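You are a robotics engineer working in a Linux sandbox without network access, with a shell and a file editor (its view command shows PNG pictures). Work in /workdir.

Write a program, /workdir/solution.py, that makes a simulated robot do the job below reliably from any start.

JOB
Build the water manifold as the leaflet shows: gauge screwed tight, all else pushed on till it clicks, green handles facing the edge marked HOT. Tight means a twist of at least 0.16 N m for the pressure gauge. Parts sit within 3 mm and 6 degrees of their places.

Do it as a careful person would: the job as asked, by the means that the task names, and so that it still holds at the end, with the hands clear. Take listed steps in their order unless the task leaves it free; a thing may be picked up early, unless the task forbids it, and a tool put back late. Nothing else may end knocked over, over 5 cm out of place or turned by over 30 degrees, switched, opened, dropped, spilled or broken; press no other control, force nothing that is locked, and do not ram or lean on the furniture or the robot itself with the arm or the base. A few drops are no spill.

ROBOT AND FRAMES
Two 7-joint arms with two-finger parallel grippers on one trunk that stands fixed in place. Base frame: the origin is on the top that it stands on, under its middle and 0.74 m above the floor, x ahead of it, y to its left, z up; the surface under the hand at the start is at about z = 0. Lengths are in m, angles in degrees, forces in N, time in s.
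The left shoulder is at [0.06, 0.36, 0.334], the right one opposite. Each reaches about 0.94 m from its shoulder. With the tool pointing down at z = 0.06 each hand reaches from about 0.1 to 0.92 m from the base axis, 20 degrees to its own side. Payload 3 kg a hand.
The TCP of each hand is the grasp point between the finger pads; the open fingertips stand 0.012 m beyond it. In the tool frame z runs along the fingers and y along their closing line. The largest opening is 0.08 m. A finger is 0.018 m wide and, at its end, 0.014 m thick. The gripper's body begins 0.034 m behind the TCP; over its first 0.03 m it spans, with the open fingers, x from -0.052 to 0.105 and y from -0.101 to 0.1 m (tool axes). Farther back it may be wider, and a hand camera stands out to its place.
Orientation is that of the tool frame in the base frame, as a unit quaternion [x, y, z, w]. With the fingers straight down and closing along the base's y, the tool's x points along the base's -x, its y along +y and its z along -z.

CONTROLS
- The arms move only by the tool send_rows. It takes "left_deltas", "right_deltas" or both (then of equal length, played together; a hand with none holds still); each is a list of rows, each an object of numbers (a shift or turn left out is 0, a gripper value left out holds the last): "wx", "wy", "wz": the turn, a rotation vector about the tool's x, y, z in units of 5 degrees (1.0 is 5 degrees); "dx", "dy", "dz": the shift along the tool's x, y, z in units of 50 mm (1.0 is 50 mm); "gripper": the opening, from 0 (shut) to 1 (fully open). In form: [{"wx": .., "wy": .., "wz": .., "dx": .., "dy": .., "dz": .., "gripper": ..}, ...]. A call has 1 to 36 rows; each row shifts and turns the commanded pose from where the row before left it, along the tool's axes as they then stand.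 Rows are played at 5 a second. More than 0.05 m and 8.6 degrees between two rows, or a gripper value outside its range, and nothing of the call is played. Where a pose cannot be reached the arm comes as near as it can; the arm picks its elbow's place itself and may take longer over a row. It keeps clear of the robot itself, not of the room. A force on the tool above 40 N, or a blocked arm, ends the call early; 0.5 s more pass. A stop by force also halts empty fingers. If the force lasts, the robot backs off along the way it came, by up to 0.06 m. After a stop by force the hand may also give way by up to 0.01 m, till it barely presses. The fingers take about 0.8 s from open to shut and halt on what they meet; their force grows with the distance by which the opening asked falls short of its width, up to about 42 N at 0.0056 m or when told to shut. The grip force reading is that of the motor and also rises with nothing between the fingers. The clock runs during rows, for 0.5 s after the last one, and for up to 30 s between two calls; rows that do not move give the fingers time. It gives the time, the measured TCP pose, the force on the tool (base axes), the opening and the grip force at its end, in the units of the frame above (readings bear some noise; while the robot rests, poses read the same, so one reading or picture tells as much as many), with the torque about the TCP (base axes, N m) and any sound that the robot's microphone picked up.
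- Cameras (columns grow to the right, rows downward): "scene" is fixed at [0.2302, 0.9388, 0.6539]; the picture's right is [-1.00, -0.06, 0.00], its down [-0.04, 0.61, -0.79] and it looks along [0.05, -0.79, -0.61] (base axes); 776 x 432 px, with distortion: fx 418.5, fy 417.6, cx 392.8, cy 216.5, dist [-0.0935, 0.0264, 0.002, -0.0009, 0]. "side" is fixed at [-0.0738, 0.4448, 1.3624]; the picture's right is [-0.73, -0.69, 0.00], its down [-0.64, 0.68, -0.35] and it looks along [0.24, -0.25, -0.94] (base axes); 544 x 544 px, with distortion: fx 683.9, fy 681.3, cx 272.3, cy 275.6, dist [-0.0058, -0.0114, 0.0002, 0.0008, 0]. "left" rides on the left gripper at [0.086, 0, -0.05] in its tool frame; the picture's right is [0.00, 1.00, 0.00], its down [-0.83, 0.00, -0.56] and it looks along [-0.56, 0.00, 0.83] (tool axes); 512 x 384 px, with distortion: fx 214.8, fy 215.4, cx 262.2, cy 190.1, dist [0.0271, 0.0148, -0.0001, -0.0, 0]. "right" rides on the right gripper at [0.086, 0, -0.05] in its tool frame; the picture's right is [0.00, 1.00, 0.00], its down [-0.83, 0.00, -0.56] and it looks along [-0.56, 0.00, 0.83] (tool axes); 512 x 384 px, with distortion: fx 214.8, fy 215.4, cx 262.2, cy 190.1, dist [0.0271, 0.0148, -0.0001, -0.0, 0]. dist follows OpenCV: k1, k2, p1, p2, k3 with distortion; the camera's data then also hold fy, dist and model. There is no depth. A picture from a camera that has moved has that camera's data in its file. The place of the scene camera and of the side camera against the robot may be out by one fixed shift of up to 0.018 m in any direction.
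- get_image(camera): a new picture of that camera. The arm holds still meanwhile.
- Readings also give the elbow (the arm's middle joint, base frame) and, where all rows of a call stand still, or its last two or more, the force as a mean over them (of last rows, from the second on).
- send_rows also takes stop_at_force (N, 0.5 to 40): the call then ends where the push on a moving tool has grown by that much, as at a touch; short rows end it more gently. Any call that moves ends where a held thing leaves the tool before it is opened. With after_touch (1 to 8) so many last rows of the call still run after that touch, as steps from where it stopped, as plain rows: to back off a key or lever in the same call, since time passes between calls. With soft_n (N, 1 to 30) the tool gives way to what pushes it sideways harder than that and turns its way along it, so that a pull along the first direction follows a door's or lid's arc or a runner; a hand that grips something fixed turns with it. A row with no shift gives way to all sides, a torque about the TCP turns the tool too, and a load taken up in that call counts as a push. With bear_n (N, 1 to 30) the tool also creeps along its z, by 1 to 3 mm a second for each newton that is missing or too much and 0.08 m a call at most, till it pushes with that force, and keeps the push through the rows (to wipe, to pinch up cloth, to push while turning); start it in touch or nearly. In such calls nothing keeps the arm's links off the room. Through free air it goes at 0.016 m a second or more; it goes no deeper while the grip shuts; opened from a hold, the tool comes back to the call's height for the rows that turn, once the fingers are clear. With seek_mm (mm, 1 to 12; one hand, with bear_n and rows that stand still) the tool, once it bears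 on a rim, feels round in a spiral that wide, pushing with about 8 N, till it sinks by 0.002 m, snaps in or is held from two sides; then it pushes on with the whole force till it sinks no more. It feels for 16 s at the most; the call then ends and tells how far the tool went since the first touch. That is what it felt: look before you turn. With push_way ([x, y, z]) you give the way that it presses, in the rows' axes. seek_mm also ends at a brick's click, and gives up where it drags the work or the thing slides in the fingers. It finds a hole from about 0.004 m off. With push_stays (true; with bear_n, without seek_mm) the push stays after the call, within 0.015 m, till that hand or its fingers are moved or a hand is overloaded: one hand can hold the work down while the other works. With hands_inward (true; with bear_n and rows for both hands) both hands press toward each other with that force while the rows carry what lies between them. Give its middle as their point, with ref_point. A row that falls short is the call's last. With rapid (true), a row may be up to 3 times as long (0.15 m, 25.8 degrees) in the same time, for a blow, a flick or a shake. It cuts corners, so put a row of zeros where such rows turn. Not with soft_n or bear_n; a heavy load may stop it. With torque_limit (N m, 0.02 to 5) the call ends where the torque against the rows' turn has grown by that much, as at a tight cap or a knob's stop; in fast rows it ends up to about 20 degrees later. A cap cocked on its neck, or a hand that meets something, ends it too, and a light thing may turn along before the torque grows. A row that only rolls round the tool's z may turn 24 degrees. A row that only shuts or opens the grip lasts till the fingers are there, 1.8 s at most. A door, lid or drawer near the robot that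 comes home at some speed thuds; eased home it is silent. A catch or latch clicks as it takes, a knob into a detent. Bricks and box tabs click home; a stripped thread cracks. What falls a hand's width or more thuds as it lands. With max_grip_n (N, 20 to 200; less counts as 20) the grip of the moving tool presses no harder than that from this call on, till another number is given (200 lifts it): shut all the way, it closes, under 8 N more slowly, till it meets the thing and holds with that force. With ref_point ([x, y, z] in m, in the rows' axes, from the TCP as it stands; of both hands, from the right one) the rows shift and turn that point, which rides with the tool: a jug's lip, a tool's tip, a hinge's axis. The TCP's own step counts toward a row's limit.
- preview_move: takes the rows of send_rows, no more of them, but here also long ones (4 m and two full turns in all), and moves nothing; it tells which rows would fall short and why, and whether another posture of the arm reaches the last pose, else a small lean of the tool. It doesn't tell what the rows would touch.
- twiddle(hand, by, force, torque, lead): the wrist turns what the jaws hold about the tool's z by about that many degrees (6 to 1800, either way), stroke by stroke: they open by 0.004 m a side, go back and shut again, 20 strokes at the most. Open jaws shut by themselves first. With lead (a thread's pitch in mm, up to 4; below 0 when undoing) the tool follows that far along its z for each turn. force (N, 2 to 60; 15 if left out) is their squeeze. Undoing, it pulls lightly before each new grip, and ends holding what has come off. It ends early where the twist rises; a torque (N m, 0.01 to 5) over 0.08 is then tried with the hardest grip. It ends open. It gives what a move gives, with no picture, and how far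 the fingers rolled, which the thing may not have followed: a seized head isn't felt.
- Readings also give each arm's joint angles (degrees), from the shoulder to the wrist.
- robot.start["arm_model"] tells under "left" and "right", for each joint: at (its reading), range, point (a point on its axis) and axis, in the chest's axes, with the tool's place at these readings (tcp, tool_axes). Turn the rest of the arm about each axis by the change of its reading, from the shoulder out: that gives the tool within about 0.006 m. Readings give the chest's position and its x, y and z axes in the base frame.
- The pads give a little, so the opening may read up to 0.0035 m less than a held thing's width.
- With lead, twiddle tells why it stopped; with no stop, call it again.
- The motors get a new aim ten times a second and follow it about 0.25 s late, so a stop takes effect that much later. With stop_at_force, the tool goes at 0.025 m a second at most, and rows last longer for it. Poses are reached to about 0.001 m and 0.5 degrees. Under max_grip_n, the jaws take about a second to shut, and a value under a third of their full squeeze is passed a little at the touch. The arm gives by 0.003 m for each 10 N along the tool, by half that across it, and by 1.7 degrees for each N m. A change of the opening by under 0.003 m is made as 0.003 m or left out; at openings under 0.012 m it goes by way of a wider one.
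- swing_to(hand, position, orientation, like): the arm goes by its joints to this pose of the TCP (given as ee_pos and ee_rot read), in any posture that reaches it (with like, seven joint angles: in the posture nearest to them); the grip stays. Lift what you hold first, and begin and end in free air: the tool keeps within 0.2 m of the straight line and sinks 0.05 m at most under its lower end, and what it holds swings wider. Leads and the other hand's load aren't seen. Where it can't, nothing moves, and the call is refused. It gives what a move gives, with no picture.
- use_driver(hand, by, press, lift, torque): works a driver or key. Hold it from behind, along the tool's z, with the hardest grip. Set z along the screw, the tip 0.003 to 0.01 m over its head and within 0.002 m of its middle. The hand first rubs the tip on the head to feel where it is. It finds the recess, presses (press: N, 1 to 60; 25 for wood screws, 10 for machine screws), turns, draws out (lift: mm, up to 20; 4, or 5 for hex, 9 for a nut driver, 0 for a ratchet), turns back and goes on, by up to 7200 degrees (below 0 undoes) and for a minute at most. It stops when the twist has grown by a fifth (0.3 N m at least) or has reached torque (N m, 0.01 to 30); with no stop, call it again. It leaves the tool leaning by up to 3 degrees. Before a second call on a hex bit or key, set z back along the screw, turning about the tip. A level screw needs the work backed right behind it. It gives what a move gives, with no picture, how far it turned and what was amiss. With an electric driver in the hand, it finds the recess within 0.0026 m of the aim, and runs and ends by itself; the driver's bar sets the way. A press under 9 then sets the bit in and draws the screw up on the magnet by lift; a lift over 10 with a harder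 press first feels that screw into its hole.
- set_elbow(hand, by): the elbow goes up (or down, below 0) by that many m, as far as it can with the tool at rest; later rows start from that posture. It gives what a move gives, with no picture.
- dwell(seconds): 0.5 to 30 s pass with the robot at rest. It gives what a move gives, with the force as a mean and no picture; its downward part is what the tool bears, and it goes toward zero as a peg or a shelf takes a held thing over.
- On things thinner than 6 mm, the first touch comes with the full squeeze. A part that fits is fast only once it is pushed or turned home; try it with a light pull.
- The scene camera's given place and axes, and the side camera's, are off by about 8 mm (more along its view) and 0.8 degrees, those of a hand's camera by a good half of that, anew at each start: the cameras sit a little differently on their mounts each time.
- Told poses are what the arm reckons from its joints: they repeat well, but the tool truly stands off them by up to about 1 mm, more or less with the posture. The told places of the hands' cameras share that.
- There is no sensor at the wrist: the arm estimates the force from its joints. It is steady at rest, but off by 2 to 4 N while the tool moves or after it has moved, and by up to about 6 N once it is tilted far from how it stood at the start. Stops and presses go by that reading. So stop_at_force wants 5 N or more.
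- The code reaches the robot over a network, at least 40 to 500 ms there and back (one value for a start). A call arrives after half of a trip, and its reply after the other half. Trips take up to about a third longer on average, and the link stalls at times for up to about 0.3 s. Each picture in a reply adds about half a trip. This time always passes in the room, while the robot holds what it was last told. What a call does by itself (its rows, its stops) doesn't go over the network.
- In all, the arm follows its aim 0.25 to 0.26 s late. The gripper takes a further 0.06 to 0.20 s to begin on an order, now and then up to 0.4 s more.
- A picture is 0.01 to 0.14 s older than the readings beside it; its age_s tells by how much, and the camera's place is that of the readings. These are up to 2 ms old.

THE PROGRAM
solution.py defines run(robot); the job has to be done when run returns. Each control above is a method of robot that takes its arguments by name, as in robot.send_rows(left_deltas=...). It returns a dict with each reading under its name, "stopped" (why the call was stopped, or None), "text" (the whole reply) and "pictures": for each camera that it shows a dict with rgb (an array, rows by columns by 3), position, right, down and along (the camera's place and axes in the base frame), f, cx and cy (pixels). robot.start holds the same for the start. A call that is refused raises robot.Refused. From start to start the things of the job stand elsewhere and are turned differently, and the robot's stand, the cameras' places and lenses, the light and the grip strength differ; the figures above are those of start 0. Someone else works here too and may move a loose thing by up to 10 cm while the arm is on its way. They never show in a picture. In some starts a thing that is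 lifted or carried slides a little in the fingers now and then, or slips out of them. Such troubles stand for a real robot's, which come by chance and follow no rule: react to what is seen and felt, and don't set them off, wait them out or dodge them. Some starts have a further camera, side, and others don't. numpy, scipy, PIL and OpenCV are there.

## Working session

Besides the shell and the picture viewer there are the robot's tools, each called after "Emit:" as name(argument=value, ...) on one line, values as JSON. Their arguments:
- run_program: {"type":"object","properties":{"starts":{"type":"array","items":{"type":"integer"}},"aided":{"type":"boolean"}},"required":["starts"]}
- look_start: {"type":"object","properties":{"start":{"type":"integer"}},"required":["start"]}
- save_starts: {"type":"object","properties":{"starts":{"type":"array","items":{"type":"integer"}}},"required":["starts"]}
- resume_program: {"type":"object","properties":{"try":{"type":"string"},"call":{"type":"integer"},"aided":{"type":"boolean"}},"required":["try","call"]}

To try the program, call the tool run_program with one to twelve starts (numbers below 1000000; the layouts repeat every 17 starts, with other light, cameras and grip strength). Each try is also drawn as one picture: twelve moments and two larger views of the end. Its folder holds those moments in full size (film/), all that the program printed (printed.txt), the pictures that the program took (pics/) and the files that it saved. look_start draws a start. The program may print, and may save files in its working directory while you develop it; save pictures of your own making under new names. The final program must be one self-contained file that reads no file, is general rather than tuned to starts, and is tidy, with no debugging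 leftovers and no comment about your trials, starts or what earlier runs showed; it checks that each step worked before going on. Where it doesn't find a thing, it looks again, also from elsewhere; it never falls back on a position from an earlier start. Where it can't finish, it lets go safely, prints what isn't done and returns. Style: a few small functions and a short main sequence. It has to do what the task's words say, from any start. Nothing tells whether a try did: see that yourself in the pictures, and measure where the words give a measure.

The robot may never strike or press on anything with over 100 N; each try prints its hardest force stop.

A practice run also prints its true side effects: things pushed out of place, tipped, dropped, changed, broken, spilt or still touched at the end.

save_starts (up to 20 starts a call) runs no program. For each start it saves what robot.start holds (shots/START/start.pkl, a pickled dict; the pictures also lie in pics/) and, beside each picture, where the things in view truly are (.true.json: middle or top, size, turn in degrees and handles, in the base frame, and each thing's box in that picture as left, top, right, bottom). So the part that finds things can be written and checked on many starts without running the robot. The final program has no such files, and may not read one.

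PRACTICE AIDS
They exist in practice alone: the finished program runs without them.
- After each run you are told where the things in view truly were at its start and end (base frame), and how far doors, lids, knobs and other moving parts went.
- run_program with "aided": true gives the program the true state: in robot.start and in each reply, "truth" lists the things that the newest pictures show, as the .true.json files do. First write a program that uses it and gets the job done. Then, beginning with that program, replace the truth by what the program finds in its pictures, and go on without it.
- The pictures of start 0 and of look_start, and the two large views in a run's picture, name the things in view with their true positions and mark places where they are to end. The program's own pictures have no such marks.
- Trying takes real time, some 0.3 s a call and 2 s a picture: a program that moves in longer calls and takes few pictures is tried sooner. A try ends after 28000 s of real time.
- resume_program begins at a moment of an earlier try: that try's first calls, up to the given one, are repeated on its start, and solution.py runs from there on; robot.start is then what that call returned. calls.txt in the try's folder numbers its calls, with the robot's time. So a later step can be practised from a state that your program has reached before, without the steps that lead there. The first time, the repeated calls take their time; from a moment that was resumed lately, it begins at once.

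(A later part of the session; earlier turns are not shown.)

```bash
cd /workdir && cat src/40_arm.py src/50_bench.py
```

```text
# ---------------------------------------------------------------- moving an arm

PARKED = {"left": np.array([0.0, -35, -50, 135, -30, 70, -35]), "right": np.array([0.0, -25, 0, 130, 0, 75, 0])}
OPEN = 0.08
GENTLE = 12  # N: moves near things end at this force
SIGHT_LINE = unit(np.array([-0.4, 0.0, 0.92]))  # in tool axes: the middle of what the fingers leave free to see
PAST_LOAD = unit(SIGHT_LINE + [[0, 0.35, 0], [0, -0.35, 0]])
LOW_AIR = Box(np.zeros(3), np.eye(3), (3, 3, 0.05))  # not travelled through, as things get moved about in it


class Arm:
    def __init__(self, robot, hand, bench):
        self.robot, self.hand, self.bench = robot, hand, bench
        self.mount_error, self.casts = np.zeros(6), []  # of its camera
        self.board = None  # the board's frame, as this arm measures it
        self.load = None  # the part in the fingers, with its frame in the tool's
        self.refused = np.zeros((0, 7))  # postures that it could not get to
        self.read(robot.start)
        self.lens_at = placed(inverse(self.tool), robot.start["pictures"][hand]["position"])

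    @property
    def other(self):
        return self.bench.arms[HANDS[self.hand == "right"]]

    def read(self, reply):
        self.reply = reply
        self.tool = pose(reply[self.hand + "_ee_pos"], Rot.from_quat(reply[self.hand + "_ee_rot"]).as_matrix())
        self.aim = self.tool  # the commanded frame, from which rows count
        self.joints = np.array(reply[self.hand + "_joint angles"], float)
        self.opening = reply[self.hand + "_width"]
        self.force = np.array(reply[self.hand + "_force"], float)
        if self.load and (self.opening < 0.006 or "left the tool" in str(reply["stopped"])):
            part, self.load = Part(self.load.kind, self.tool @ self.load.frame), None
            self.bench.slipped(part)
            raise Trouble("the %s slipped out of the %s hand" % (part.kind.name, self.hand))
        return reply

    def tool_balls(self):
        """The hand and its load, the latter also where it would be after a slide."""
        balls = hand_balls(self.opening)
        return np.vstack([balls, self.load.balls(), self.load.balls() + [0, 0, 0.015, 0]]) if self.load else balls

    def clearances(self, joints, tool_balls, solids, other_joints):
        """For each posture, the arm's room to each solid and beyond each thing that the robot itself keeps it from."""
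        balls = arm_balls(self.hand, joints, tool_balls)
        far = balls[:, 20:len(LINK_BALLS) + len(PALM_BALLS) + 2 * len(FINGER_BALLS)]
        other = arm_balls(self.other.hand, other_joints, hand_balls(OPEN))[0, 1:]
        from_refused = np.abs(joints[:, None] - self.refused).max(2).min(1, initial=360)
        return np.transpose([solid.gap(balls[:, 10:]) for solid in solids] + [
            ball_gap(far, FEET) - FOOT_ROOM, ball_gap(far, balls[:, :11]) - SELF_ROOM,
            ball_gap(balls[:, 5:], other) - ARM_ROOM, 0.002 * (from_refused - 10), 0.01 * joint_margin(joints)])

    def posture_for(self, frames, tool_balls, solids, room=0.002, near=None):
        """The best posture at the first tool frame from which the arm can follow all of them, and its cost."""
        track = np.stack([postures(self.hand, f[:3, 3], f[:3, :3]) for f in frames], 1)
        margin = joint_margin(track).min(1)
        usable = (margin > 3) & (np.abs(np.diff(track, axis=1)).max((1, 2), initial=0) < 25)
        track, margin = track[usable], margin[usable]
        first = track[:, 0]
        cost = 0.15 * np.maximum(15 - margin, 0) + np.abs(first) @ [.004, 0, .008, 0, .008, 0, .004]
        cost += 0.02 * np.maximum(15 - first[:, 5], 0)
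        if near is not None:
            cost += 0.003 * np.abs(first - near).sum(1)
        for k in np.argsort(cost)[:24:3]:
            if self.clearances(track[k], tool_balls, solids, PARKED[self.other.hand]).min() > room:
                return first[k], cost[k]
        return None, np.inf

    def raised(self, joints, height):
        """The nearest posture with the tool straight above where it is in this one."""
        frame = link_frames(self.hand, joints)[0, 7]
        choice = postures(self.hand, frame[:3, 3] * FLAT + height * UP, frame[:3, :3])
        away = np.where(joint_margin(choice) > 3, np.abs(choice - joints).sum(1), np.inf)
        return choice[away.argmin()] if away.min() < np.inf and height > frame[2, 3] else joints

    def route(self, goal):
        """Postures that lead to the goal by straight, free joint moves, as low and direct as may be."""
        solids, balls = self.bench.solids() + [LOW_AIR], self.tool_balls()
        ends = np.array([self.joints, goal])
        at_ends = self.clearances(ends, balls, solids, self.other.joints)
        at_ends = np.minimum(at_ends, np.clip(at_ends.min(1, keepdims=True), 0.008, 0.02))

        def free(a, b):
            steps = np.linspace(a, b, int(np.abs(b - a).max() / 2) + 2)
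            away = np.abs(steps[:, None] - ends).max(2, keepdims=True)
            need = np.minimum(0.02, (at_ends - 0.002 + 0.001 * np.maximum(away - 2, 0)).min(1))
            return all((self.clearances(steps[k::4], balls, solids, self.other.joints) >= need[k::4]).all()
                       for k in range(min(4, len(steps))))

        top = link_frames(self.hand, ends)[:, 7, 2, 3].max()
        arches = ([ends[0], *(self.raised(end, top + extra) for end in ends), ends[1]]
                  for extra in (0, 0.03, 0.06, 0.1, 0.15))
        for path in itertools.chain([list(ends)], arches):
            if all(map(free, path, path[1:])):
                return shortened(path, free)
        return shortened(tree_path(ends, free, np.random.default_rng(int(self.reply["time_s"] * 10))), free)

    def swing(self, joints, halvings=2):
        """One straight joint move, made in halves where the robot refuses it. False if it refuses those too."""
        frame = link_frames(self.hand, joints)[0, 7]
        try:
            self.read(self.robot.swing_to(hand=self.hand, position=frame[:3, 3].tolist(), like=joints.tolist(),
                                          orientation=Rot.from_matrix(frame[:3, :3]).as_quat().tolist()))
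        except self.robot.Refused:
            note("REF", self.hand, self.joints.round().tolist(), joints.round().tolist())
            if not halvings:
                self.refused = np.vstack([self.refused, joints])
                return False
            return self.swing((self.joints + joints) / 2, halvings - 1) and self.swing(joints, halvings - 1)
        note_off(self, joints)
        if self.reply["stopped"]:
            raise Trouble("the %s arm was stopped on its way" % self.hand)
        self.aim = frame
        return True

    def travel(self, goal):
        """Goes to a posture in short moves, with the other arm out of the way; shorter and slower ones with a load."""
        if np.abs(goal - self.joints).max() < 0.5:
            return
        if np.abs(self.other.joints - PARKED[self.other.hand]).max() > 10 and goal is not PARKED[self.hand]:
            self.other.travel(PARKED[self.other.hand])
        for _ in range(4):
            path, stops = self.route(goal), []
            for a, b in zip(path, path[1:]):
                way = norm(np.diff(link_frames(self.hand, np.linspace(a, b, 9))[:, 7, :3, 3], axis=0), axis=1).sum()
                count = max(np.abs(b - a).max() / 70, way / (0.08 if self.load else 0.25))
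                stops += list(np.linspace(a, b, int(count) + 2)[1:])
            if not path:
                break
            if all(map(self.swing, stops)):
                return
        self.refused = np.vstack([self.refused, goal])
        raise NoWay("there is no way for the %s arm" % self.hand)

    def send(self, rows, **options):
        return self.read(self.robot.send_rows(**{self.hand + "_deltas": rows}, **options))

    def line(self, frame, step=0.03, **options):
        """Leads the tool straight to the frame, in rows of at most this length."""
        axes, way = self.aim[:3, :3], frame[:3, 3] - self.aim[:3, 3]
        spin = Rot.from_matrix(axes.T @ frame[:3, :3]).as_rotvec(degrees=True)
        count = int(min(30, np.ceil(max(norm(way) / step, norm(spin) / 7, 1))))
        rows = []
        for _ in range(count):
            values = np.r_[axes.T @ way / count / 0.05, spin / count / 5]
            rows.append(dict(zip(("dx", "dy", "dz", "wx", "wy", "wz"), values.tolist())))
            axes = axes @ Rot.from_rotvec(spin / count, degrees=True).as_matrix()
        if not self.send(rows, **options)["stopped"]:
            self.aim = frame
        return self.reply

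    def ease_to(self, frame):
        if self.line(frame, stop_at_force=GENTLE)["stopped"] or norm(self.tool[:3, 3] - frame[:3, 3]) > 0.004:
            self.bench.tried.append(frame)
            raise Trouble("the %s hand met something" % self.hand)

    def rise(self, height):
        self.line(shifted(self.aim, height * UP), stop_at_force=2 * GENTLE)

    def set_opening(self, opening):
        aim = self.aim
        self.send([{"gripper": float(np.clip(opening / OPEN, 0, 1))}])
        self.aim = aim

    def look(self):
        return Picture(self.robot.get_image(camera=self.hand)["pictures"][self.hand], self)

    def viewpoint(self, point, distance, attitudes):
        """A posture for a picture of the point: in the first attitude (yaw, lean) that is easy, else the least hard."""
        options = [(7, None)]
        sights = PAST_LOAD if self.load else [SIGHT_LINE]
        for farther, (yaw, lean), sight in itertools.product((0, 0.07, 0.14), attitudes, sights):
            axes = attitude(yaw * MIRROR[self.hand], lean)
            frame = pose(point - axes @ (self.lens_at + (distance + farther) * sight), axes)
            joints, cost = self.posture_for([frame], self.tool_balls(), self.bench.solids() + [LOW_AIR], room=0.015)
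            if cost < 2.6:
                return joints
            options.append((cost + 10 * farther, joints))
        return min(options, key=lambda option: option[0])[1]

    def look_at(self, point, distance, attitudes):
        """A list of one picture of the point, or of none if the arm cannot get there."""
        joints = self.viewpoint(point, distance, attitudes)
        if joints is not None:
            with suppress(NoWay):
                self.travel(joints)
                return [self.look()]
        return []


def tree_path(ends, free, rng):
    """A free path between two postures, found by growing a tree from each toward the other. Empty if none is."""
    trees = [[ends[0]]], [[ends[1]]]
    for attempt in range(2000):
        side = attempt % 2
        aim = ends[0] + rng.uniform(-0.2, 1.2) * (ends[1] - ends[0]) + rng.normal(0, rng.uniform(10, 50), 7)
        aim = np.clip(aim, JOINT_RANGE[:, 0] + 4, JOINT_RANGE[:, 1] - 4)
        branch = min(trees[side], key=lambda b: norm(b[-1] - aim))
        node = branch[-1] + (aim - branch[-1]) * min(1, 45 / norm(aim - branch[-1]))
        if free(branch[-1], node):
            trees[side].append(branch + [node])
            facing = min(trees[1 - side], key=lambda b: norm(b[-1] - node))
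            if free(node, facing[-1]):
                note("TREE", attempt)
                return (branch + [node] + facing[::-1])[::1 - 2 * side]
    return []


def shortened(path, free):
    short, k = path[:1], 0
    while k < len(path) - 1:
        k = next(j for j in range(len(path) - 1, k, -1) if j == k + 1 or free(path[k], path[j]))
        short.append(path[k])
    return short


# ---------------------------------------------------------------- the bench

@dataclass(eq=False)
class Place:
    """Where a part belongs: on which port, at what height its foot meets it, and how much deeper it is home."""
    kind: Kind
    bar: str
    number: int
    mouth: float = PORT_TOP
    depth: float = 0.019
    part: Part = None  # what has been put on
    fast: bool = False  # it has clicked, or is tight
    tries: int = 0
    done: bool = False

    def __str__(self):
        return "%s on %s port %d" % (self.kind.name, self.bar, self.number)

    def frame(self, board):
        return board @ level(port(self.bar, self.number) * FLAT + (self.mouth - self.depth) * UP, 180)


def leaflet_steps():
    valves = {"cold": (2, 3, 4), "hot": (2, 4, 5)}
    return [[Place(GAUGE, "cold", 6, depth=0.01)],
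            [Place(STOP, "cold", 5), Place(STOP, "hot", 3), Place(STOP, "hot", 6)],
            *([Place(VALVE, bar, n) for n in valves[bar]] for bar in ("cold", "hot")),
            [Place(ARRESTOR, "cold", 1), Place(ARRESTOR, "hot", 1)],
            *([Place(kind, bar, n, mouth=0.12) for n in valves[bar]]
              for kind, bar in ((BLUE_STUB, "cold"), (RED_STUB, "hot")))]


FROM_ABOVE = [(0, 30), (0, 15), (30, 30), (-30, 30), (90, 30), (0, 0), (-90, 30), (180, 15)]
FROM_THREE_SIDES = [[(yaw + more, lean) for lean in (0, 15, -20, 35) for more in (0, 30, -30, 60, -60)]
                    for yaw in (0, 110, -110)]
ROUND_THE_BOARD = [(0, -.1), (0, .1), (-.2, 0), (.25, -.35), (0, -.55), (-.25, -.35), (.25, .35), (0, .5), (-.25, .38),
                   (.4, 0)]
LEANS_IN_HOLE = np.array([(0, 0, 0, x, y, 0) for x in range(-18, 19, 3) for y in range(-18, 19, 3)])
SURE, LIKELY, ABSENT = 0.29, 0.2, 0.12  # likenesses
UNSEEN = (Box(np.array([0.62, 0.15, 0.0]), np.eye(3), (0.32, 0.45, 0.27)),  # kept clear of till the table is surveyed
          Box(np.array([0.4, 0.15, 0.0]), np.eye(3), (0.27, 0.5, 0.11)))


class Bench:
    """What is known of the things on the table."""

    def __init__(self, robot):
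        self.arms = {hand: Arm(robot, hand, self) for hand in HANDS}
        self.steps = leaflet_steps()
        self.places = [place for places in self.steps for place in places]
        self.fixtures, self.racks, self.holes, self.loose = [], [], [], []
        self.unseen = list(UNSEEN)
        self.tried = []  # tool frames that have not led to the goal
        self.lost_at = None  # where a part was last known to be
        self.searched = False  # whether all that is missing has been searched for
        self.asides = itertools.cycle(np.array([(0, 0, 0), (0.03, 0.04, 0), (-0.03, -0.04, 0)]))  # to vary the views

    @property
    def board(self):
        return self.arms["right"].board

    @property
    def parts(self):
        return self.loose + [place.part for place in self.places if place.part]

    def things(self, but=None):
        """The solids that stand on the table, racks aside."""
        parts = [solid for part in self.parts if part is not but for solid in part.solids()]
        return TRUNK + PEDESTALS + self.fixtures + parts

    def solids(self, but=None):
        return [TABLE] + WORKSPACE_SIDES + self.unseen + self.racks + self.things(but)

    def missing(self, kind):
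        known = self.parts + [arm.load for arm in self.arms.values() if arm.load]
        return sum(place.kind is kind for place in self.places) - sum(part.kind is kind for part in known)

    def floor(self, points):
        """The height of what lies under each point: the board's plate, or the table."""
        return PLATE[2] * (room_over(points * FLAT, self.fixtures[:1]) < 0)

    def in_the_open(self, points, but=None):
        """Which points of the table, near the board, leave a hand room to work."""
        x, y, _ = np.moveaxis(placed(inverse(self.board), points), -1, 0)
        return ((np.abs(x - 0.015) < 0.185) & (np.abs(y) < 0.42) & (room_over(points, PEDESTALS) > 0.16)
                & (room_over(points, TRUNK) > 0.1)
                & (room_over(points, self.racks + self.things(but), (0.01, 0.1, 0.2)) > 0.045))

    def survey(self):
        """Finds the leaflet and the board from high above, then the cameras' mounts and the parts from closer by."""
        right, aside, self.unseen, self.loose = self.arms["right"], next(self.asides), list(UNSEEN), []
        high = [p for y in (-0.05, 0.1, 0.25) for p in right.look_at([0.36, y, 0] + aside, 0.41, [(0, 15), (0, 25)])]
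        board = calibrate(right, high, find_board(high))
        self.unseen[0] = find_leaflet(high, high)
        pictures = []
        for arm in self.arms.values():
            near = placed(board, [0, 0, PORT_TOP]) - [0, 0.05 * MIRROR[arm.hand], 0] + aside / 2
            views = [p for distance, attitudes in (
                (0.2, [(0, 30), (0, 15)]), (0.17, [(90, 30), (90, 15), (60, 15)]), (0.2, [(170, 15), (150, 0)]),
                (0.17, [(-60, 15), (-60, 0), (-40, 15)])) for p in arm.look_at(near, distance, attitudes)]
            board = calibrate(arm, views + high, board) if arm is right else calibrate(arm, views, board, 0.002)
            arm.board = board
            pictures += views + self.look_round(arm)
        self.fixtures = board_solids(self.board) + [find_leaflet(high, high + pictures)]
        for kind in KINDS:
            points = grid(level(WORK_AREA[0] + kind.stands_at * UP), WORK_AREA[1], 0.003)
            found = parts_seen(kind, self.possible(kind, likely_frames(kind, 0, pictures, points)), pictures, 9)
            self.loose += [part for part, score in found[:self.missing(kind)] if score > SURE]
        self.holes = [Part(part.kind, part.frame) for part in self.loose if part.kind not in (VALVE, STOP)]
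        self.racks = [Box(hole.foot * FLAT, self.board[:3, :3], (0.028, 0.028, 0.02)) for hole in self.holes]
        self.unseen = []
        for part in self.loose:
            if part.kind.handle and not any(picture.shows(part.middle, 0.02, 30) for picture in pictures):
                pictures += self.views_of(part.middle, 0.2, [FROM_ABOVE])
                part.frame = fitted_to(part.kind, part.frame, pictures)[0].frame

    def look_round(self, arm):
        """Pictures of the table round the board's end on the arm's side."""
        side = -MIRROR[arm.hand] * np.sign(arm.board[1, 1])
        aims = placed(arm.board, [(0.085, 0.28 * side, 0.05), (-0.115, 0.28 * side, 0.05), (-0.015, 0.37 * side, 0.05)])
        return [p for aim in aims for p in arm.look_at(aim, 0.23, FROM_ABOVE)]

    def views_of(self, point, distance, sides):
        """Pictures of a point from each side that can be reached, by the arm that is at work or else the nearer."""
        views = []
        away = {arm: norm(arm.tool[:3, 3] - point) + norm(FOOT[arm.hand] - point) / 2 for arm in self.arms.values()}
        for arm in sorted(away, key=away.get):
            if len(views) < min(2, len(sides)) and not arm.other.load:
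                views += [p for side in sides for p in arm.look_at(point, distance, side)]
        return views

    def possible(self, kind, frames):
        """Those of the frames at which a part would not stick in something else."""
        return frames[room_gap(carried(kind.core, frames), self.things()) > -0.009]

    def find(self, kind, pictures, middle, half):
        """(part, likeness) of what looks like the kind in an area, however it rests on the table or on other things."""
        board, *bars, leaflet = self.fixtures
        known = bars + [Box(leaflet.centre + 0.04 * leaflet.axes[:, 2], leaflet.axes, leaflet.half)]
        parts = [solid for part in self.parts for solid in part.solids()]
        unknown = [p.without(known + parts) for p in pictures]
        points = grid(level(middle * FLAT), half, 0.003)
        seen_twice = sum(p.sample(p.open_view(), points + 0.03 * UP) * (norm(points - p.camera[:3, 3], axis=-1) < 0.42)
                         for p in pictures) > min(len(pictures), 2) - 0.5
        frames = [likely_frames(kind, tilt, unknown, points, seen_twice) for tilt in kind.tilts]
        frames += [varied(hole.frame, level(hole.foot + 0.012 * UP), LEANS_IN_HOLE) for hole in self.holes
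                   if hole.kind is kind and (np.abs(hole.foot - middle)[:2] < half).all()]
        for height, tilt in itertools.product((0.005, 0.019, 0.04, 0.06), {*kind.tilts, 30, 47, 65, 80, 100, 115}):
            raised = likely_frames(kind, tilt, unknown, points + height * UP, seen_twice)
            gap = room_gap(carried(kind.core, raised), self.racks + [board] + bars + parts)
            frames.append(raised[np.abs(gap) < 0.004])
        frames = self.possible(kind, np.vstack([some[::len(some) // 4000 + 1] for some in frames]))
        note("frames", kind.name, len(frames))
        return [(part, score) for part, score in parts_seen(kind, frames, pictures, 6)
                if len(self.possible(kind, part.frame[None]))]

    def slipped(self, part):
        """Notes where a part left the fingers. Right over a free place of its kind, it may have landed on the port."""
        self.miss(part)
        for place in self.places:
            frame = place.frame(self.board)
            if place.kind is part.kind and not place.part and norm((frame[:3, 3] - part.foot) * FLAT) < 0.006:
                place.part = Part(part.kind, frame)

    def forget(self, part):
        self.loose = [other for other in self.loose if other is not part]
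        for place in self.places:
            if place.part is part:
                place.part = None

    def miss(self, part):
        self.forget(part)
        self.lost_at, self.searched = part.middle * FLAT, False

    def lose(self, part):
        self.miss(part)
        raise Trouble("the %s is not where it was" % part.kind.name)

    def gone(self, part, pictures):
        """Whether the pictures show the part's place without the part."""
        top, others = placed(part.frame, 0.9 * part.kind.length * UP), self.things(but=part)
        clear = [p for p in pictures if p.shows(top, 0.02, 45) and p.shows(part.middle, 0.02, 45)
                 and room_over(np.linspace(part.middle, p.camera[:3, 3], 30), others, [0]).min() > 0.005]
        return bool(clear) and likeness(part.kind, part.frame[None], clear, 0.0015)[0] < ABSENT

    def overviews(self):
        """Sets of pictures of one stretch of the table after another, first of where something was lost."""
        aside = next(self.asides)
        if self.lost_at is not None:
            yield self.views_of(self.lost_at + aside / 3, 0.24, FROM_THREE_SIDES)
        for arm in sorted(self.arms.values(), key=lambda a: norm(a.tool[:3, 3] - self.board[:3, 3])):
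            yield self.look_round(arm)
        for x, y in ROUND_THE_BOARD:
            yield self.views_of(placed(self.board, [x, y, 0]) + aside, 0.3, FROM_THREE_SIDES)

    def search(self):
        """Finds every part that is missing, taking a close look at each thing that may be one."""
        for pictures in self.overviews():
            self.loose = [part for part in self.loose if not self.gone(part, pictures)]
            for kind in KINDS:
                while self.missing(kind) and self.confirm(self.find(kind, pictures, *TABLE_AREA)):
                    pass
            if not any(map(self.missing, KINDS)):
                return
        self.searched = True
        raise Trouble("one %s is nowhere to be seen" % next(filter(self.missing, KINDS)).name)

    def confirm(self, candidates):
        """Looks closely at the likeliest candidates in turn, and notes the first part that is really there."""
        seen = []
        for rough, score in candidates:
            note("rough", rough.kind.name, score, rough.middle, rough.tilt)
            if score < LIKELY or len(seen) == 2 or any(norm(rough.middle - spot) < 0.04 for spot in seen):
                continue
            seen.append(rough.middle)
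            views = self.views_of(rough.middle, 0.15, FROM_THREE_SIDES)
            found = self.find(rough.kind, views, rough.middle, 0.05) if len(views) > 1 else [(rough, score)]
            note_found(found)
            if found and found[0][1] > (SURE + LIKELY) / 2:
                self.loose.append(found[0][0])
                return True
        return False


def board_solids(board):
    solids = [Box(board[:3, 3], board[:3, :3], PLATE)]
    for bar, x in BAR_X.items():
        solids.append(Box(placed(board, [x, 0, 0.037]), board[:3, :3], (0.016, 0.18, 0.02)))
        solids += [Rod(placed(board, port(bar, n) * FLAT), UP, 0.0095, PORT_TOP) for n in range(1, 7)]
    return solids
```

```bash
cd /workdir && cat src/70_work.py src/80_main.py src/90_log.py; ls runs/051_start7 runs/051_start7/pics | tail -30
```

```text
# ---------------------------------------------------------------- handling the parts

PUSH = 31  # N: what a push fit is pressed with
TIGHT, THREAD_LEAD = 0.28, 1.4  # N m, and mm a turn
HANDLE_SLACK = (2, 2.5, 3, 3.5)  # degrees, after each try


def approach(move):
    """Brings the open hand above the part."""
    move.arm.set_opening(open_round(move.part.in_hand(move.grasp.tool)))
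    move.arm.travel(move.grasp.joints)


def grip(move, frame):
    """Goes down and closes the fingers on the part, which is now known to be at this frame."""
    arm, part, opening = move.arm, move.part, move.arm.opening
    tool, part.frame = frame @ inverse(part.frame) @ move.grasp.tool, frame
    if room_gap(carried(hand_balls(opening), tool[None]), arm.bench.solids(but=part))[0] < 0:
        raise Trouble("the %s stands a little differently, and needs another grasp" % part.kind.name)
    arm.line(shifted(tool, lift(part) * UP))
    try:
        arm.ease_to(tool)
    except Trouble:
        if part in arm.bench.loose:
            arm.bench.miss(part)
        raise
    arm.set_opening(0)
    if not (2 * part.kind.body[0] - 0.005 if part.tilt < 25 else 0.008) < arm.opening < opening - 0.009:
        arm.set_opening(opening)
        arm.bench.lose(part)
    arm.bench.forget(part)
    arm.load = part.in_hand(arm.tool)
    if not arm.load.aslant:
        arm.load.frame[1, 3] = 0  # the fingers centre it


def pick(move):
    """Lifts a loose part, going by one more look from above it."""
    arm, part, bench = move.arm, move.part, move.arm.bench
    approach(move)
    picture = arm.look()
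    frame, score = spotted(part, picture)
    note("hover", part.kind.name, score, part.foot, frame=frame)
    if score < LIKELY:
        bench.lose(part)
    for other in bench.loose:
        if other is not part and bench.gone(other, [picture]):
            bench.lose(other)
    for hole in bench.holes:
        if part.on_end and norm(hole.foot - frame[:3, 3]) < 0.006:
            hole.frame = frame
    grip(move, frame)
    arm.ease_to(shifted(arm.aim, lift(part) * UP))


def let_go(arm, rise):
    kind, arm.load = arm.load.kind, None
    arm.set_opening(max(arm.opening + FINGER_ROOM, open_for(kind)))
    arm.rise(rise)


def bring(arm, goal):
    """Carries the load to the goal's station, anew if there is no way there or it shifts in the fingers."""
    for _ in range(5):
        station = goal(arm, arm.load, near=arm.joints)
        if station is None:
            break
        with suppress(NoWay):
            arm.travel(station.joints)
            frame = shift_of(arm.load, arm.look())
            note_load(arm, frame is not None)
            if frame is None:
                return station
            arm.load.frame = frame
    raise Trouble("the hand cannot bring the %s where it should go" % arm.load.kind.name)


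def feel_in(arm):
    """Feels round for the hole under the load."""
    arm.send([{"dx": 0.0}] * 3, bear_n=8, seek_mm=4, push_way=(arm.tool[:3, :3].T @ -UP).tolist())


def press(arm, place, home):
    """Pushes the load down a little at a time, giving way sideways: hard only once it is in. True if it clicks."""
    at_rest = arm.force
    for _ in range(24):
        push, left = arm.force - at_rest, arm.tool[2, 3] - home[2, 3]
        limit = PUSH + 2 * min(place.tries, 2) if left < place.depth - 0.007 else GENTLE + 3
        if push[2] > limit or left < -0.006:
            break
        aside = 0.0001 * push * FLAT * (norm(push[:2]) > 3)
        deeper = min(0.00023 * (limit + 3 - push[2]), max(left, 0) + 0.002, 0.007)
        reply = arm.line(shifted(arm.aim, aside - deeper * UP), step=0.002)
        if "snap" in reply["text"] or "click" in reply["text"]:
            return True
        if reply["stopped"]:
            break
    return False


def push_on(arm, place, home):
    """Pushes the load home; where it lands on the rim, it is tried a little to each side."""
    sides = unit(home[:3, :2].T * FLAT)
    for aside in np.array([(0, 0), (3, 0), (-3, 0), (0, 3), (0, -3), (6, 0), (-6, 0)]) / 1000 @ sides:
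        above = shifted(home, aside + (place.depth + 0.004) * UP)
        arm.ease_to(above)
        clicked = press(arm, place, home)
        left = arm.tool[2, 3] - home[2, 3]
        note("pushed", clicked, (arm.tool[:3, 3] - home[:3, 3]) * 1e3)
        if clicked or left < place.depth - 0.008:
            place.fast = holds(arm, above) and (clicked or left < 0.003)
            return
        arm.line(shifted(arm.tool, 0.007 * UP))
    raise Trouble("the %s does not go on" % place)


def holds(arm, above):
    """Takes the push off and tries the part with a light pull toward the frame above it, which sets it straight."""
    height = arm.tool[2, 3]
    arm.line(shifted(above, (height + 0.002 - above[2, 3]) * UP))
    return arm.tool[2, 3] - height < 0.001


def screw_in(arm, place, home):
    """Sets the gauge into its socket and turns it till it is tight."""
    arm.ease_to(shifted(home, (place.depth + 0.004) * UP))
    arm.line(home, step=0.003, stop_at_force=6)
    feel_in(arm)
    if arm.tool[2, 3] - home[2, 3] > place.depth - 0.0015:
        raise Trouble("the gauge does not go into its socket")
    if twist(arm, 720):
        twist(arm, -1080)
        arm.set_opening(0)
        arm.rise(HOVER)
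        raise Trouble("the gauge binds early in its thread")
    tighten(arm, place)


def twist(arm, degrees):
    """Turns the gauge along its thread. Gives the reason why that ended early, or None."""
    lead, torque = (THREAD_LEAD, TIGHT) if degrees > 0 else (-THREAD_LEAD, 2 * TIGHT)
    return arm.read(arm.robot.twiddle(hand=arm.hand, by=degrees, lead=lead, torque=torque))["stopped"]


def tighten(arm, place):
    place.fast = "torque" in str(twist(arm, 1080) or twist(arm, 1080))


def leave(arm, place):
    """Lets go of a part at its place, and looks whether it sits right."""
    kind, frame = place.kind, place.frame(arm.board)
    place.part, slack = Part(kind, frame), HANDLE_SLACK[place.tries]
    place.tries += 1
    let_go(arm, place.depth + HOVER)
    askew = 0
    if kind.handle:
        pictures = arm.bench.views_of(place.part.middle, 0.15, [FROM_ABOVE]) or [arm.look()]
        place.part, _ = fitted_to(kind, frame, pictures)
        askew = angle_between(place.part.frame[:3, 0], frame[:3, 0])
        note("handle", askew, frame=place.part.frame)
    place.done = place.fast and askew < slack


def fit(arm, places):
    """Fits the load at whichever of the places suits best."""
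    seats = [seat(arm, arm.load, place, arm.joints) for place in places]
    place = places[np.argmin([rank + station.cost if station else np.inf for rank, station in enumerate(seats)])]
    note("fit", arm.hand, place)
    home = bring(arm, partial(seat, place=place)).tool
    (screw_in if place.kind is GAUGE else push_on)(arm, place, home)
    leave(arm, place)


def correct(bench, place):
    """Takes hold of a part at its place again, to turn its handle right or to make it fast."""
    move = plan(bench, [place.part], [partial(seat, place=place)])
    if move is None:
        raise Trouble("there is no room for the hand at the %s" % place)
    arm = move.arm
    note("correct", arm.hand, place)
    approach(move)
    grip(move, pose(place.frame(arm.board)[:3, 3], place.part.frame[:3, :3]))
    if place.kind.handle:
        axes = place.frame(arm.board)[:3, :3] @ arm.load.frame[:3, :3].T
        arm.line(pose(arm.aim[:3, 3], axes), stop_at_force=2 * GENTLE)
    if place.kind is GAUGE:
        tighten(arm, place)
    elif not place.fast:
        start = arm.tool
        press(arm, place, start)
        place.fast = holds(arm, start)
    leave(arm, place)


def put_down(arm, goal=None):
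    """Sets the load down: in its rack, or on open table."""
    bench, kind = arm.bench, arm.load.kind
    home = bring(arm, goal or set_aside(bench, arm.tool[:3, 3] * FLAT)).tool
    part = Part(kind, home @ arm.load.frame)
    note("put down", part.foot, part.tilt)
    in_rack = room_over(part.foot, bench.racks) < 0
    if not arm.line(shifted(home, (0.01 + 0.02 * in_rack) * UP), stop_at_force=GENTLE)["stopped"]:
        arm.line(shifted(home, -0.04 * UP), step=0.002, stop_at_force=6)
    if in_rack and arm.tool[2, 3] - home[2, 3] > 0.006:
        feel_in(arm)
    if in_rack and arm.tool[2, 3] - home[2, 3] > 0.006:
        bench.holes = [hole for hole in bench.holes if norm(hole.foot - part.foot) > 0.01]
        raise Trouble("the %s does not go into its rack" % kind.name)
    bench.miss(part)
    let_go(arm, 0.07)
    if part.tilt < 12:
        bench.loose.append(Part(kind, level(part.foot, heading(part.frame[:3, 0]))))
        follow(arm, bench.loose[-1], 0.008)
    else:  # it may roll, and is searched for
        bench.tried.append(home)


def follow(arm, part, reach):
    """Looks for a part near where it should be: from where the hand is, or from above if some of it may be hidden."""
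    bench, points = arm.bench, grid(level(part.middle * FLAT), reach, 0.002)
    points[..., 2] = np.maximum(bench.floor(points), part.kind.stands_at * part.on_end)
    others = [solid for other in bench.parts if other is not part for solid in other.solids()]
    looks = [lambda: [arm.look()]] * (not part.kind.handle) + [lambda: bench.views_of(part.middle, 0.2, [FROM_ABOVE])]
    for look in looks:
        pictures = [picture for picture in look() if picture.shows(part.middle, part.kind.radius + 0.004, 65)]
        frames = likely_frames(part.kind, round(part.tilt), [picture.without(others) for picture in pictures], points)
        for found, score in parts_seen(part.kind, frames, pictures, 2):
            note("followed", part.foot, score, frame=found.frame)
            if score > SURE:
                part.frame = found.frame
                return
    bench.lose(part)


def nudge(bench, part, goals):
    """Pushes a part that no hand can take toward open table till one can, with a long part for a stick."""
    sticks = [other for other in bench.loose if other is not part and other.kind.length >= 0.1 and other.on_end]
    ways = ways_out(bench, part, goals)
    move = plan(bench, sticks, [partial(shove, part=part, ways=ways)])
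    if move is None:
        bench.lose(part)
    arm = move.arm
    note("stick", arm.hand, move.part.kind.name)
    pick(move)
    for _ in range(8):
        station, before = bring(arm, partial(shove, part=part, ways=ways)), part.foot
        way = unit(station.track[-1][:3, 3] - station.tool[:3, 3])
        arm.ease_to(station.tool)
        arm.line(station.track[-1], step=0.003, stop_at_force=GENTLE)
        arm.line(shifted(arm.aim, -0.004 * way))
        arm.rise(0.05)
        part.frame = shifted(part.frame, STRIDE * way)
        follow(arm, part, STRIDE)
        if (part.foot - before) @ way < 0.003 or plan(bench, [part], goals):
            break
        ways = ways_out(bench, part, goals)
    put_down(arm)


# ---------------------------------------------------------------- the job

def make_ready(bench, parts, seats):
    """Where no part can go straight to its place: sets one, or what is in its way, down elsewhere, or pushes it."""
    point = parts[0].middle * FLAT
    if move := plan_aside(bench, parts, point) or plan_aside(bench, in_the_way(bench, parts[0]), point, beyond=0.18):
        pick(move)
        put_down(move.arm, move.goal)
    else:
        nudge(bench, parts[0], seats if parts[0].on_end else [set_aside(bench, point)])


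def advance(bench, step):
    """Does the next thing that brings a step of the leaflet nearer to being done. True once it is."""
    places = [place for place in step if not place.done and place.tries < len(HANDLE_SLACK)]
    if not places:
        return True
    parts = [part for part in bench.loose if part.kind is places[0].kind]
    seats = [partial(seat, place=place) for place in places]
    begun = [place for place in places if place.part]
    if holders := [arm for arm in bench.arms.values() if arm.load]:
        put_down(holders[0])
    elif any(map(bench.missing, KINDS)) and not (bench.searched and parts + begun):
        bench.search()
    elif begun:
        correct(bench, begun[0])
    elif move := plan(bench, parts, seats):
        pick(move)
        fit(move.arm, places)
    else:
        make_ready(bench, parts, seats)
    return False


def look_over(bench):
    bench.survey()
    note("stock", len(bench.loose))
    return True


def clear_hands(bench):
    for arm in sorted(bench.arms.values(), key=lambda arm: not arm.load):
        if arm.load:
            put_down(arm)
        arm.travel(PARKED[arm.hand])
    return True


def back_off(bench):
    """Takes the hands up and away from whatever they are near."""
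    for arm in bench.arms.values():
        if room_gap(carried(arm.tool_balls(), arm.tool[None]), bench.solids())[0] < 0.015:
            arm.rise(0.05)


def persevere(robot, bench, action, *details):
    """Repeats an action till it reports that it is through, backing off after each setback. False if it never does."""
    setbacks = []
    for _ in range(40):
        try:
            if action(bench, *details):
                return True
        except Exception as trouble:
            print("Setback:", trouble)
            note("TROUBLE", trouble, "" if isinstance(trouble, Trouble) else traceback.format_exc())
            setbacks.append(str(trouble))
            with suppress(Trouble, robot.Refused):
                back_off(bench)
            if setbacks.count(str(trouble)) > 5:
                break
    return False


def run(robot):
    bench = Bench(robot)
    if persevere(robot, bench, look_over):
        for step in bench.steps:
            if not persevere(robot, bench, advance, step):
                break
    persevere(robot, bench, clear_hands)
    print("Not done:", ", ".join(str(place) for place in bench.places if not place.done) or "nothing")


# ---- development only
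import time, traceback, pickle
np.set_printoptions(suppress=True, linewidth=220, precision=3)
LOG = open("log.txt", "w"); TRUTH = []; PICS = [0]; SAVE = []
def near_truth(mid, kind=None):
    ts = [t for t in TRUTH if kind is None or all(w in t["name"] for w in kind.name.split())]
    t = min(ts, key=lambda t: norm(np.array(t["centre"]) - mid), default=None)
    return t if t and norm(np.array(t["centre"]) - mid) < .06 else None
def note(*a, frame=None):
    a = [round(float(x), 3) if isinstance(x, (float, np.floating)) else x for x in a]
    if frame is not None:
        a += ["| est", (frame[:3, 3] * 1e3).round(1), round(heading(frame[:3, 0]) + 90, 1)]
        t = near_truth(frame[:3, 3] + .03 * frame[:3, 2])
        if t: a += ["true", t["name"][-8:], (np.array(t["centre"]) * 1e3).round(1), t.get("yaw"), t.get("tilt", "")]
    print("##", *a, file=LOG, flush=True)
def note_off(arm, joints):
    if np.abs(arm.joints - joints).max() > 12: note("OFF", arm.hand, joints.round(), (arm.joints - joints).round())
def note_found(found):
    for part, score in found[:4]: note("found", part.kind.name, score, "mid", (part.middle * 1e3).round(1), "axis", part.frame[:3, 2].round(2), "x", part.frame[:3, 0].round(2))
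    note("odd", [(t["name"][-8:], t["centre"], t.get("yaw"), t.get("tilt")) for t in TRUTH if t.get("tilt", 0) > 8])
def note_load(arm, slide):
    k = arm.load.kind; mid = np.array([.0055 * bool(k.handle), 0, k.length / 2]); fr = arm.tool @ arm.load.frame; t = near_truth(placed(fr, mid), k)
    a = ["load", k.name, "SLID" * bool(slide)]
    if t: a += ["TRUE", ((np.array(t["centre"]) - placed(fr, mid)) * 1e3).round(1), round((t["yaw"] - heading(fr[:3, 0]) - 90 + 180) % 360 - 180) if k.handle else "", "tilt", t.get("tilt")]
    note(*a)
class Logged:
    def __init__(s, r): s.r = r; s.start = r.start; s.Refused = r.Refused; s.n = 0
    def __getattr__(s, name):
        def call(**k):
            s.n += 1
            try: rep = getattr(s.r, name)(**k)
            except s.r.Refused as e:
                print(s.n, name, "REFUSED", e, file=LOG, flush=True); raise
            if rep.get("truth"): TRUTH[:] = rep["truth"]; SAVE.append((s.n, name, rep["truth"])); pickle.dump(SAVE, open("truth.pkl", "wb"))
            if name == "get_image":
                PICS[0] += 1; print(s.n, "pic", PICS[0], k["camera"], file=LOG, flush=True); return rep
            if name == "twiddle": print("TW", rep["stopped"], [x for x in rep if not x.startswith(("left", "right"))], file=LOG)
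            h = k.get("hand") or ("left" if "left_deltas" in k else "right")
            ex = [l.replace("the force on the tool changed by as much as was asked", "FORCE").split("; the commanded")[0][:200] for l in rep["text"].split("\n") if not l.startswith(("left", "right", "chest", "time_s", "stops so far"))]
            o = {a: b for a, b in k.items() if a not in ("hand", "position", "orientation", "like", "push_way") and "deltas" not in a}
            g = [r["gripper"] for r in k.get(h + "_deltas", []) if "gripper" in r]
            if name != "swing_to" or rep["stopped"]:
                print(s.n, name[:4], h[0], o or "", "g%.2f" % g[-1] if g else "", "t%.0f" % rep["time_s"], (np.array(rep[h + "_ee_pos"]) * 1e3).round(1), "F", np.array(rep[h + "_force"]).round(1), "w", rep[h + "_width"], rep[h + "_grip_force"], ex or "", file=LOG, flush=True)
            elif ex: print(s.n, "swing", ex, file=LOG, flush=True)
            return rep
        return call
_run = run
def run(robot):
    t = time.process_time()
    try: _run(Logged(robot))
    except BaseException:
        traceback.print_exc(file=LOG); print("CRASH", traceback.format_exc()[-300:])
    print("cpu", round(time.process_time() - t), file=LOG, flush=True)
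317_right.json
317_right.png
322_right.json
322_right.png
325_right.json
325_right.png
329_right.json
329_right.png
333_right.json
333_right.png
336_right.json
336_right.png
340_right.json
340_right.png
345_right.json
345_right.png
349_right.json
349_right.png
352_right.json
352_right.png
356_right.json
356_right.png
359_right.json
359_right.png
362_right.json
362_right.png
367_right.json
367_right.png
372_right.json
372_right.png
```

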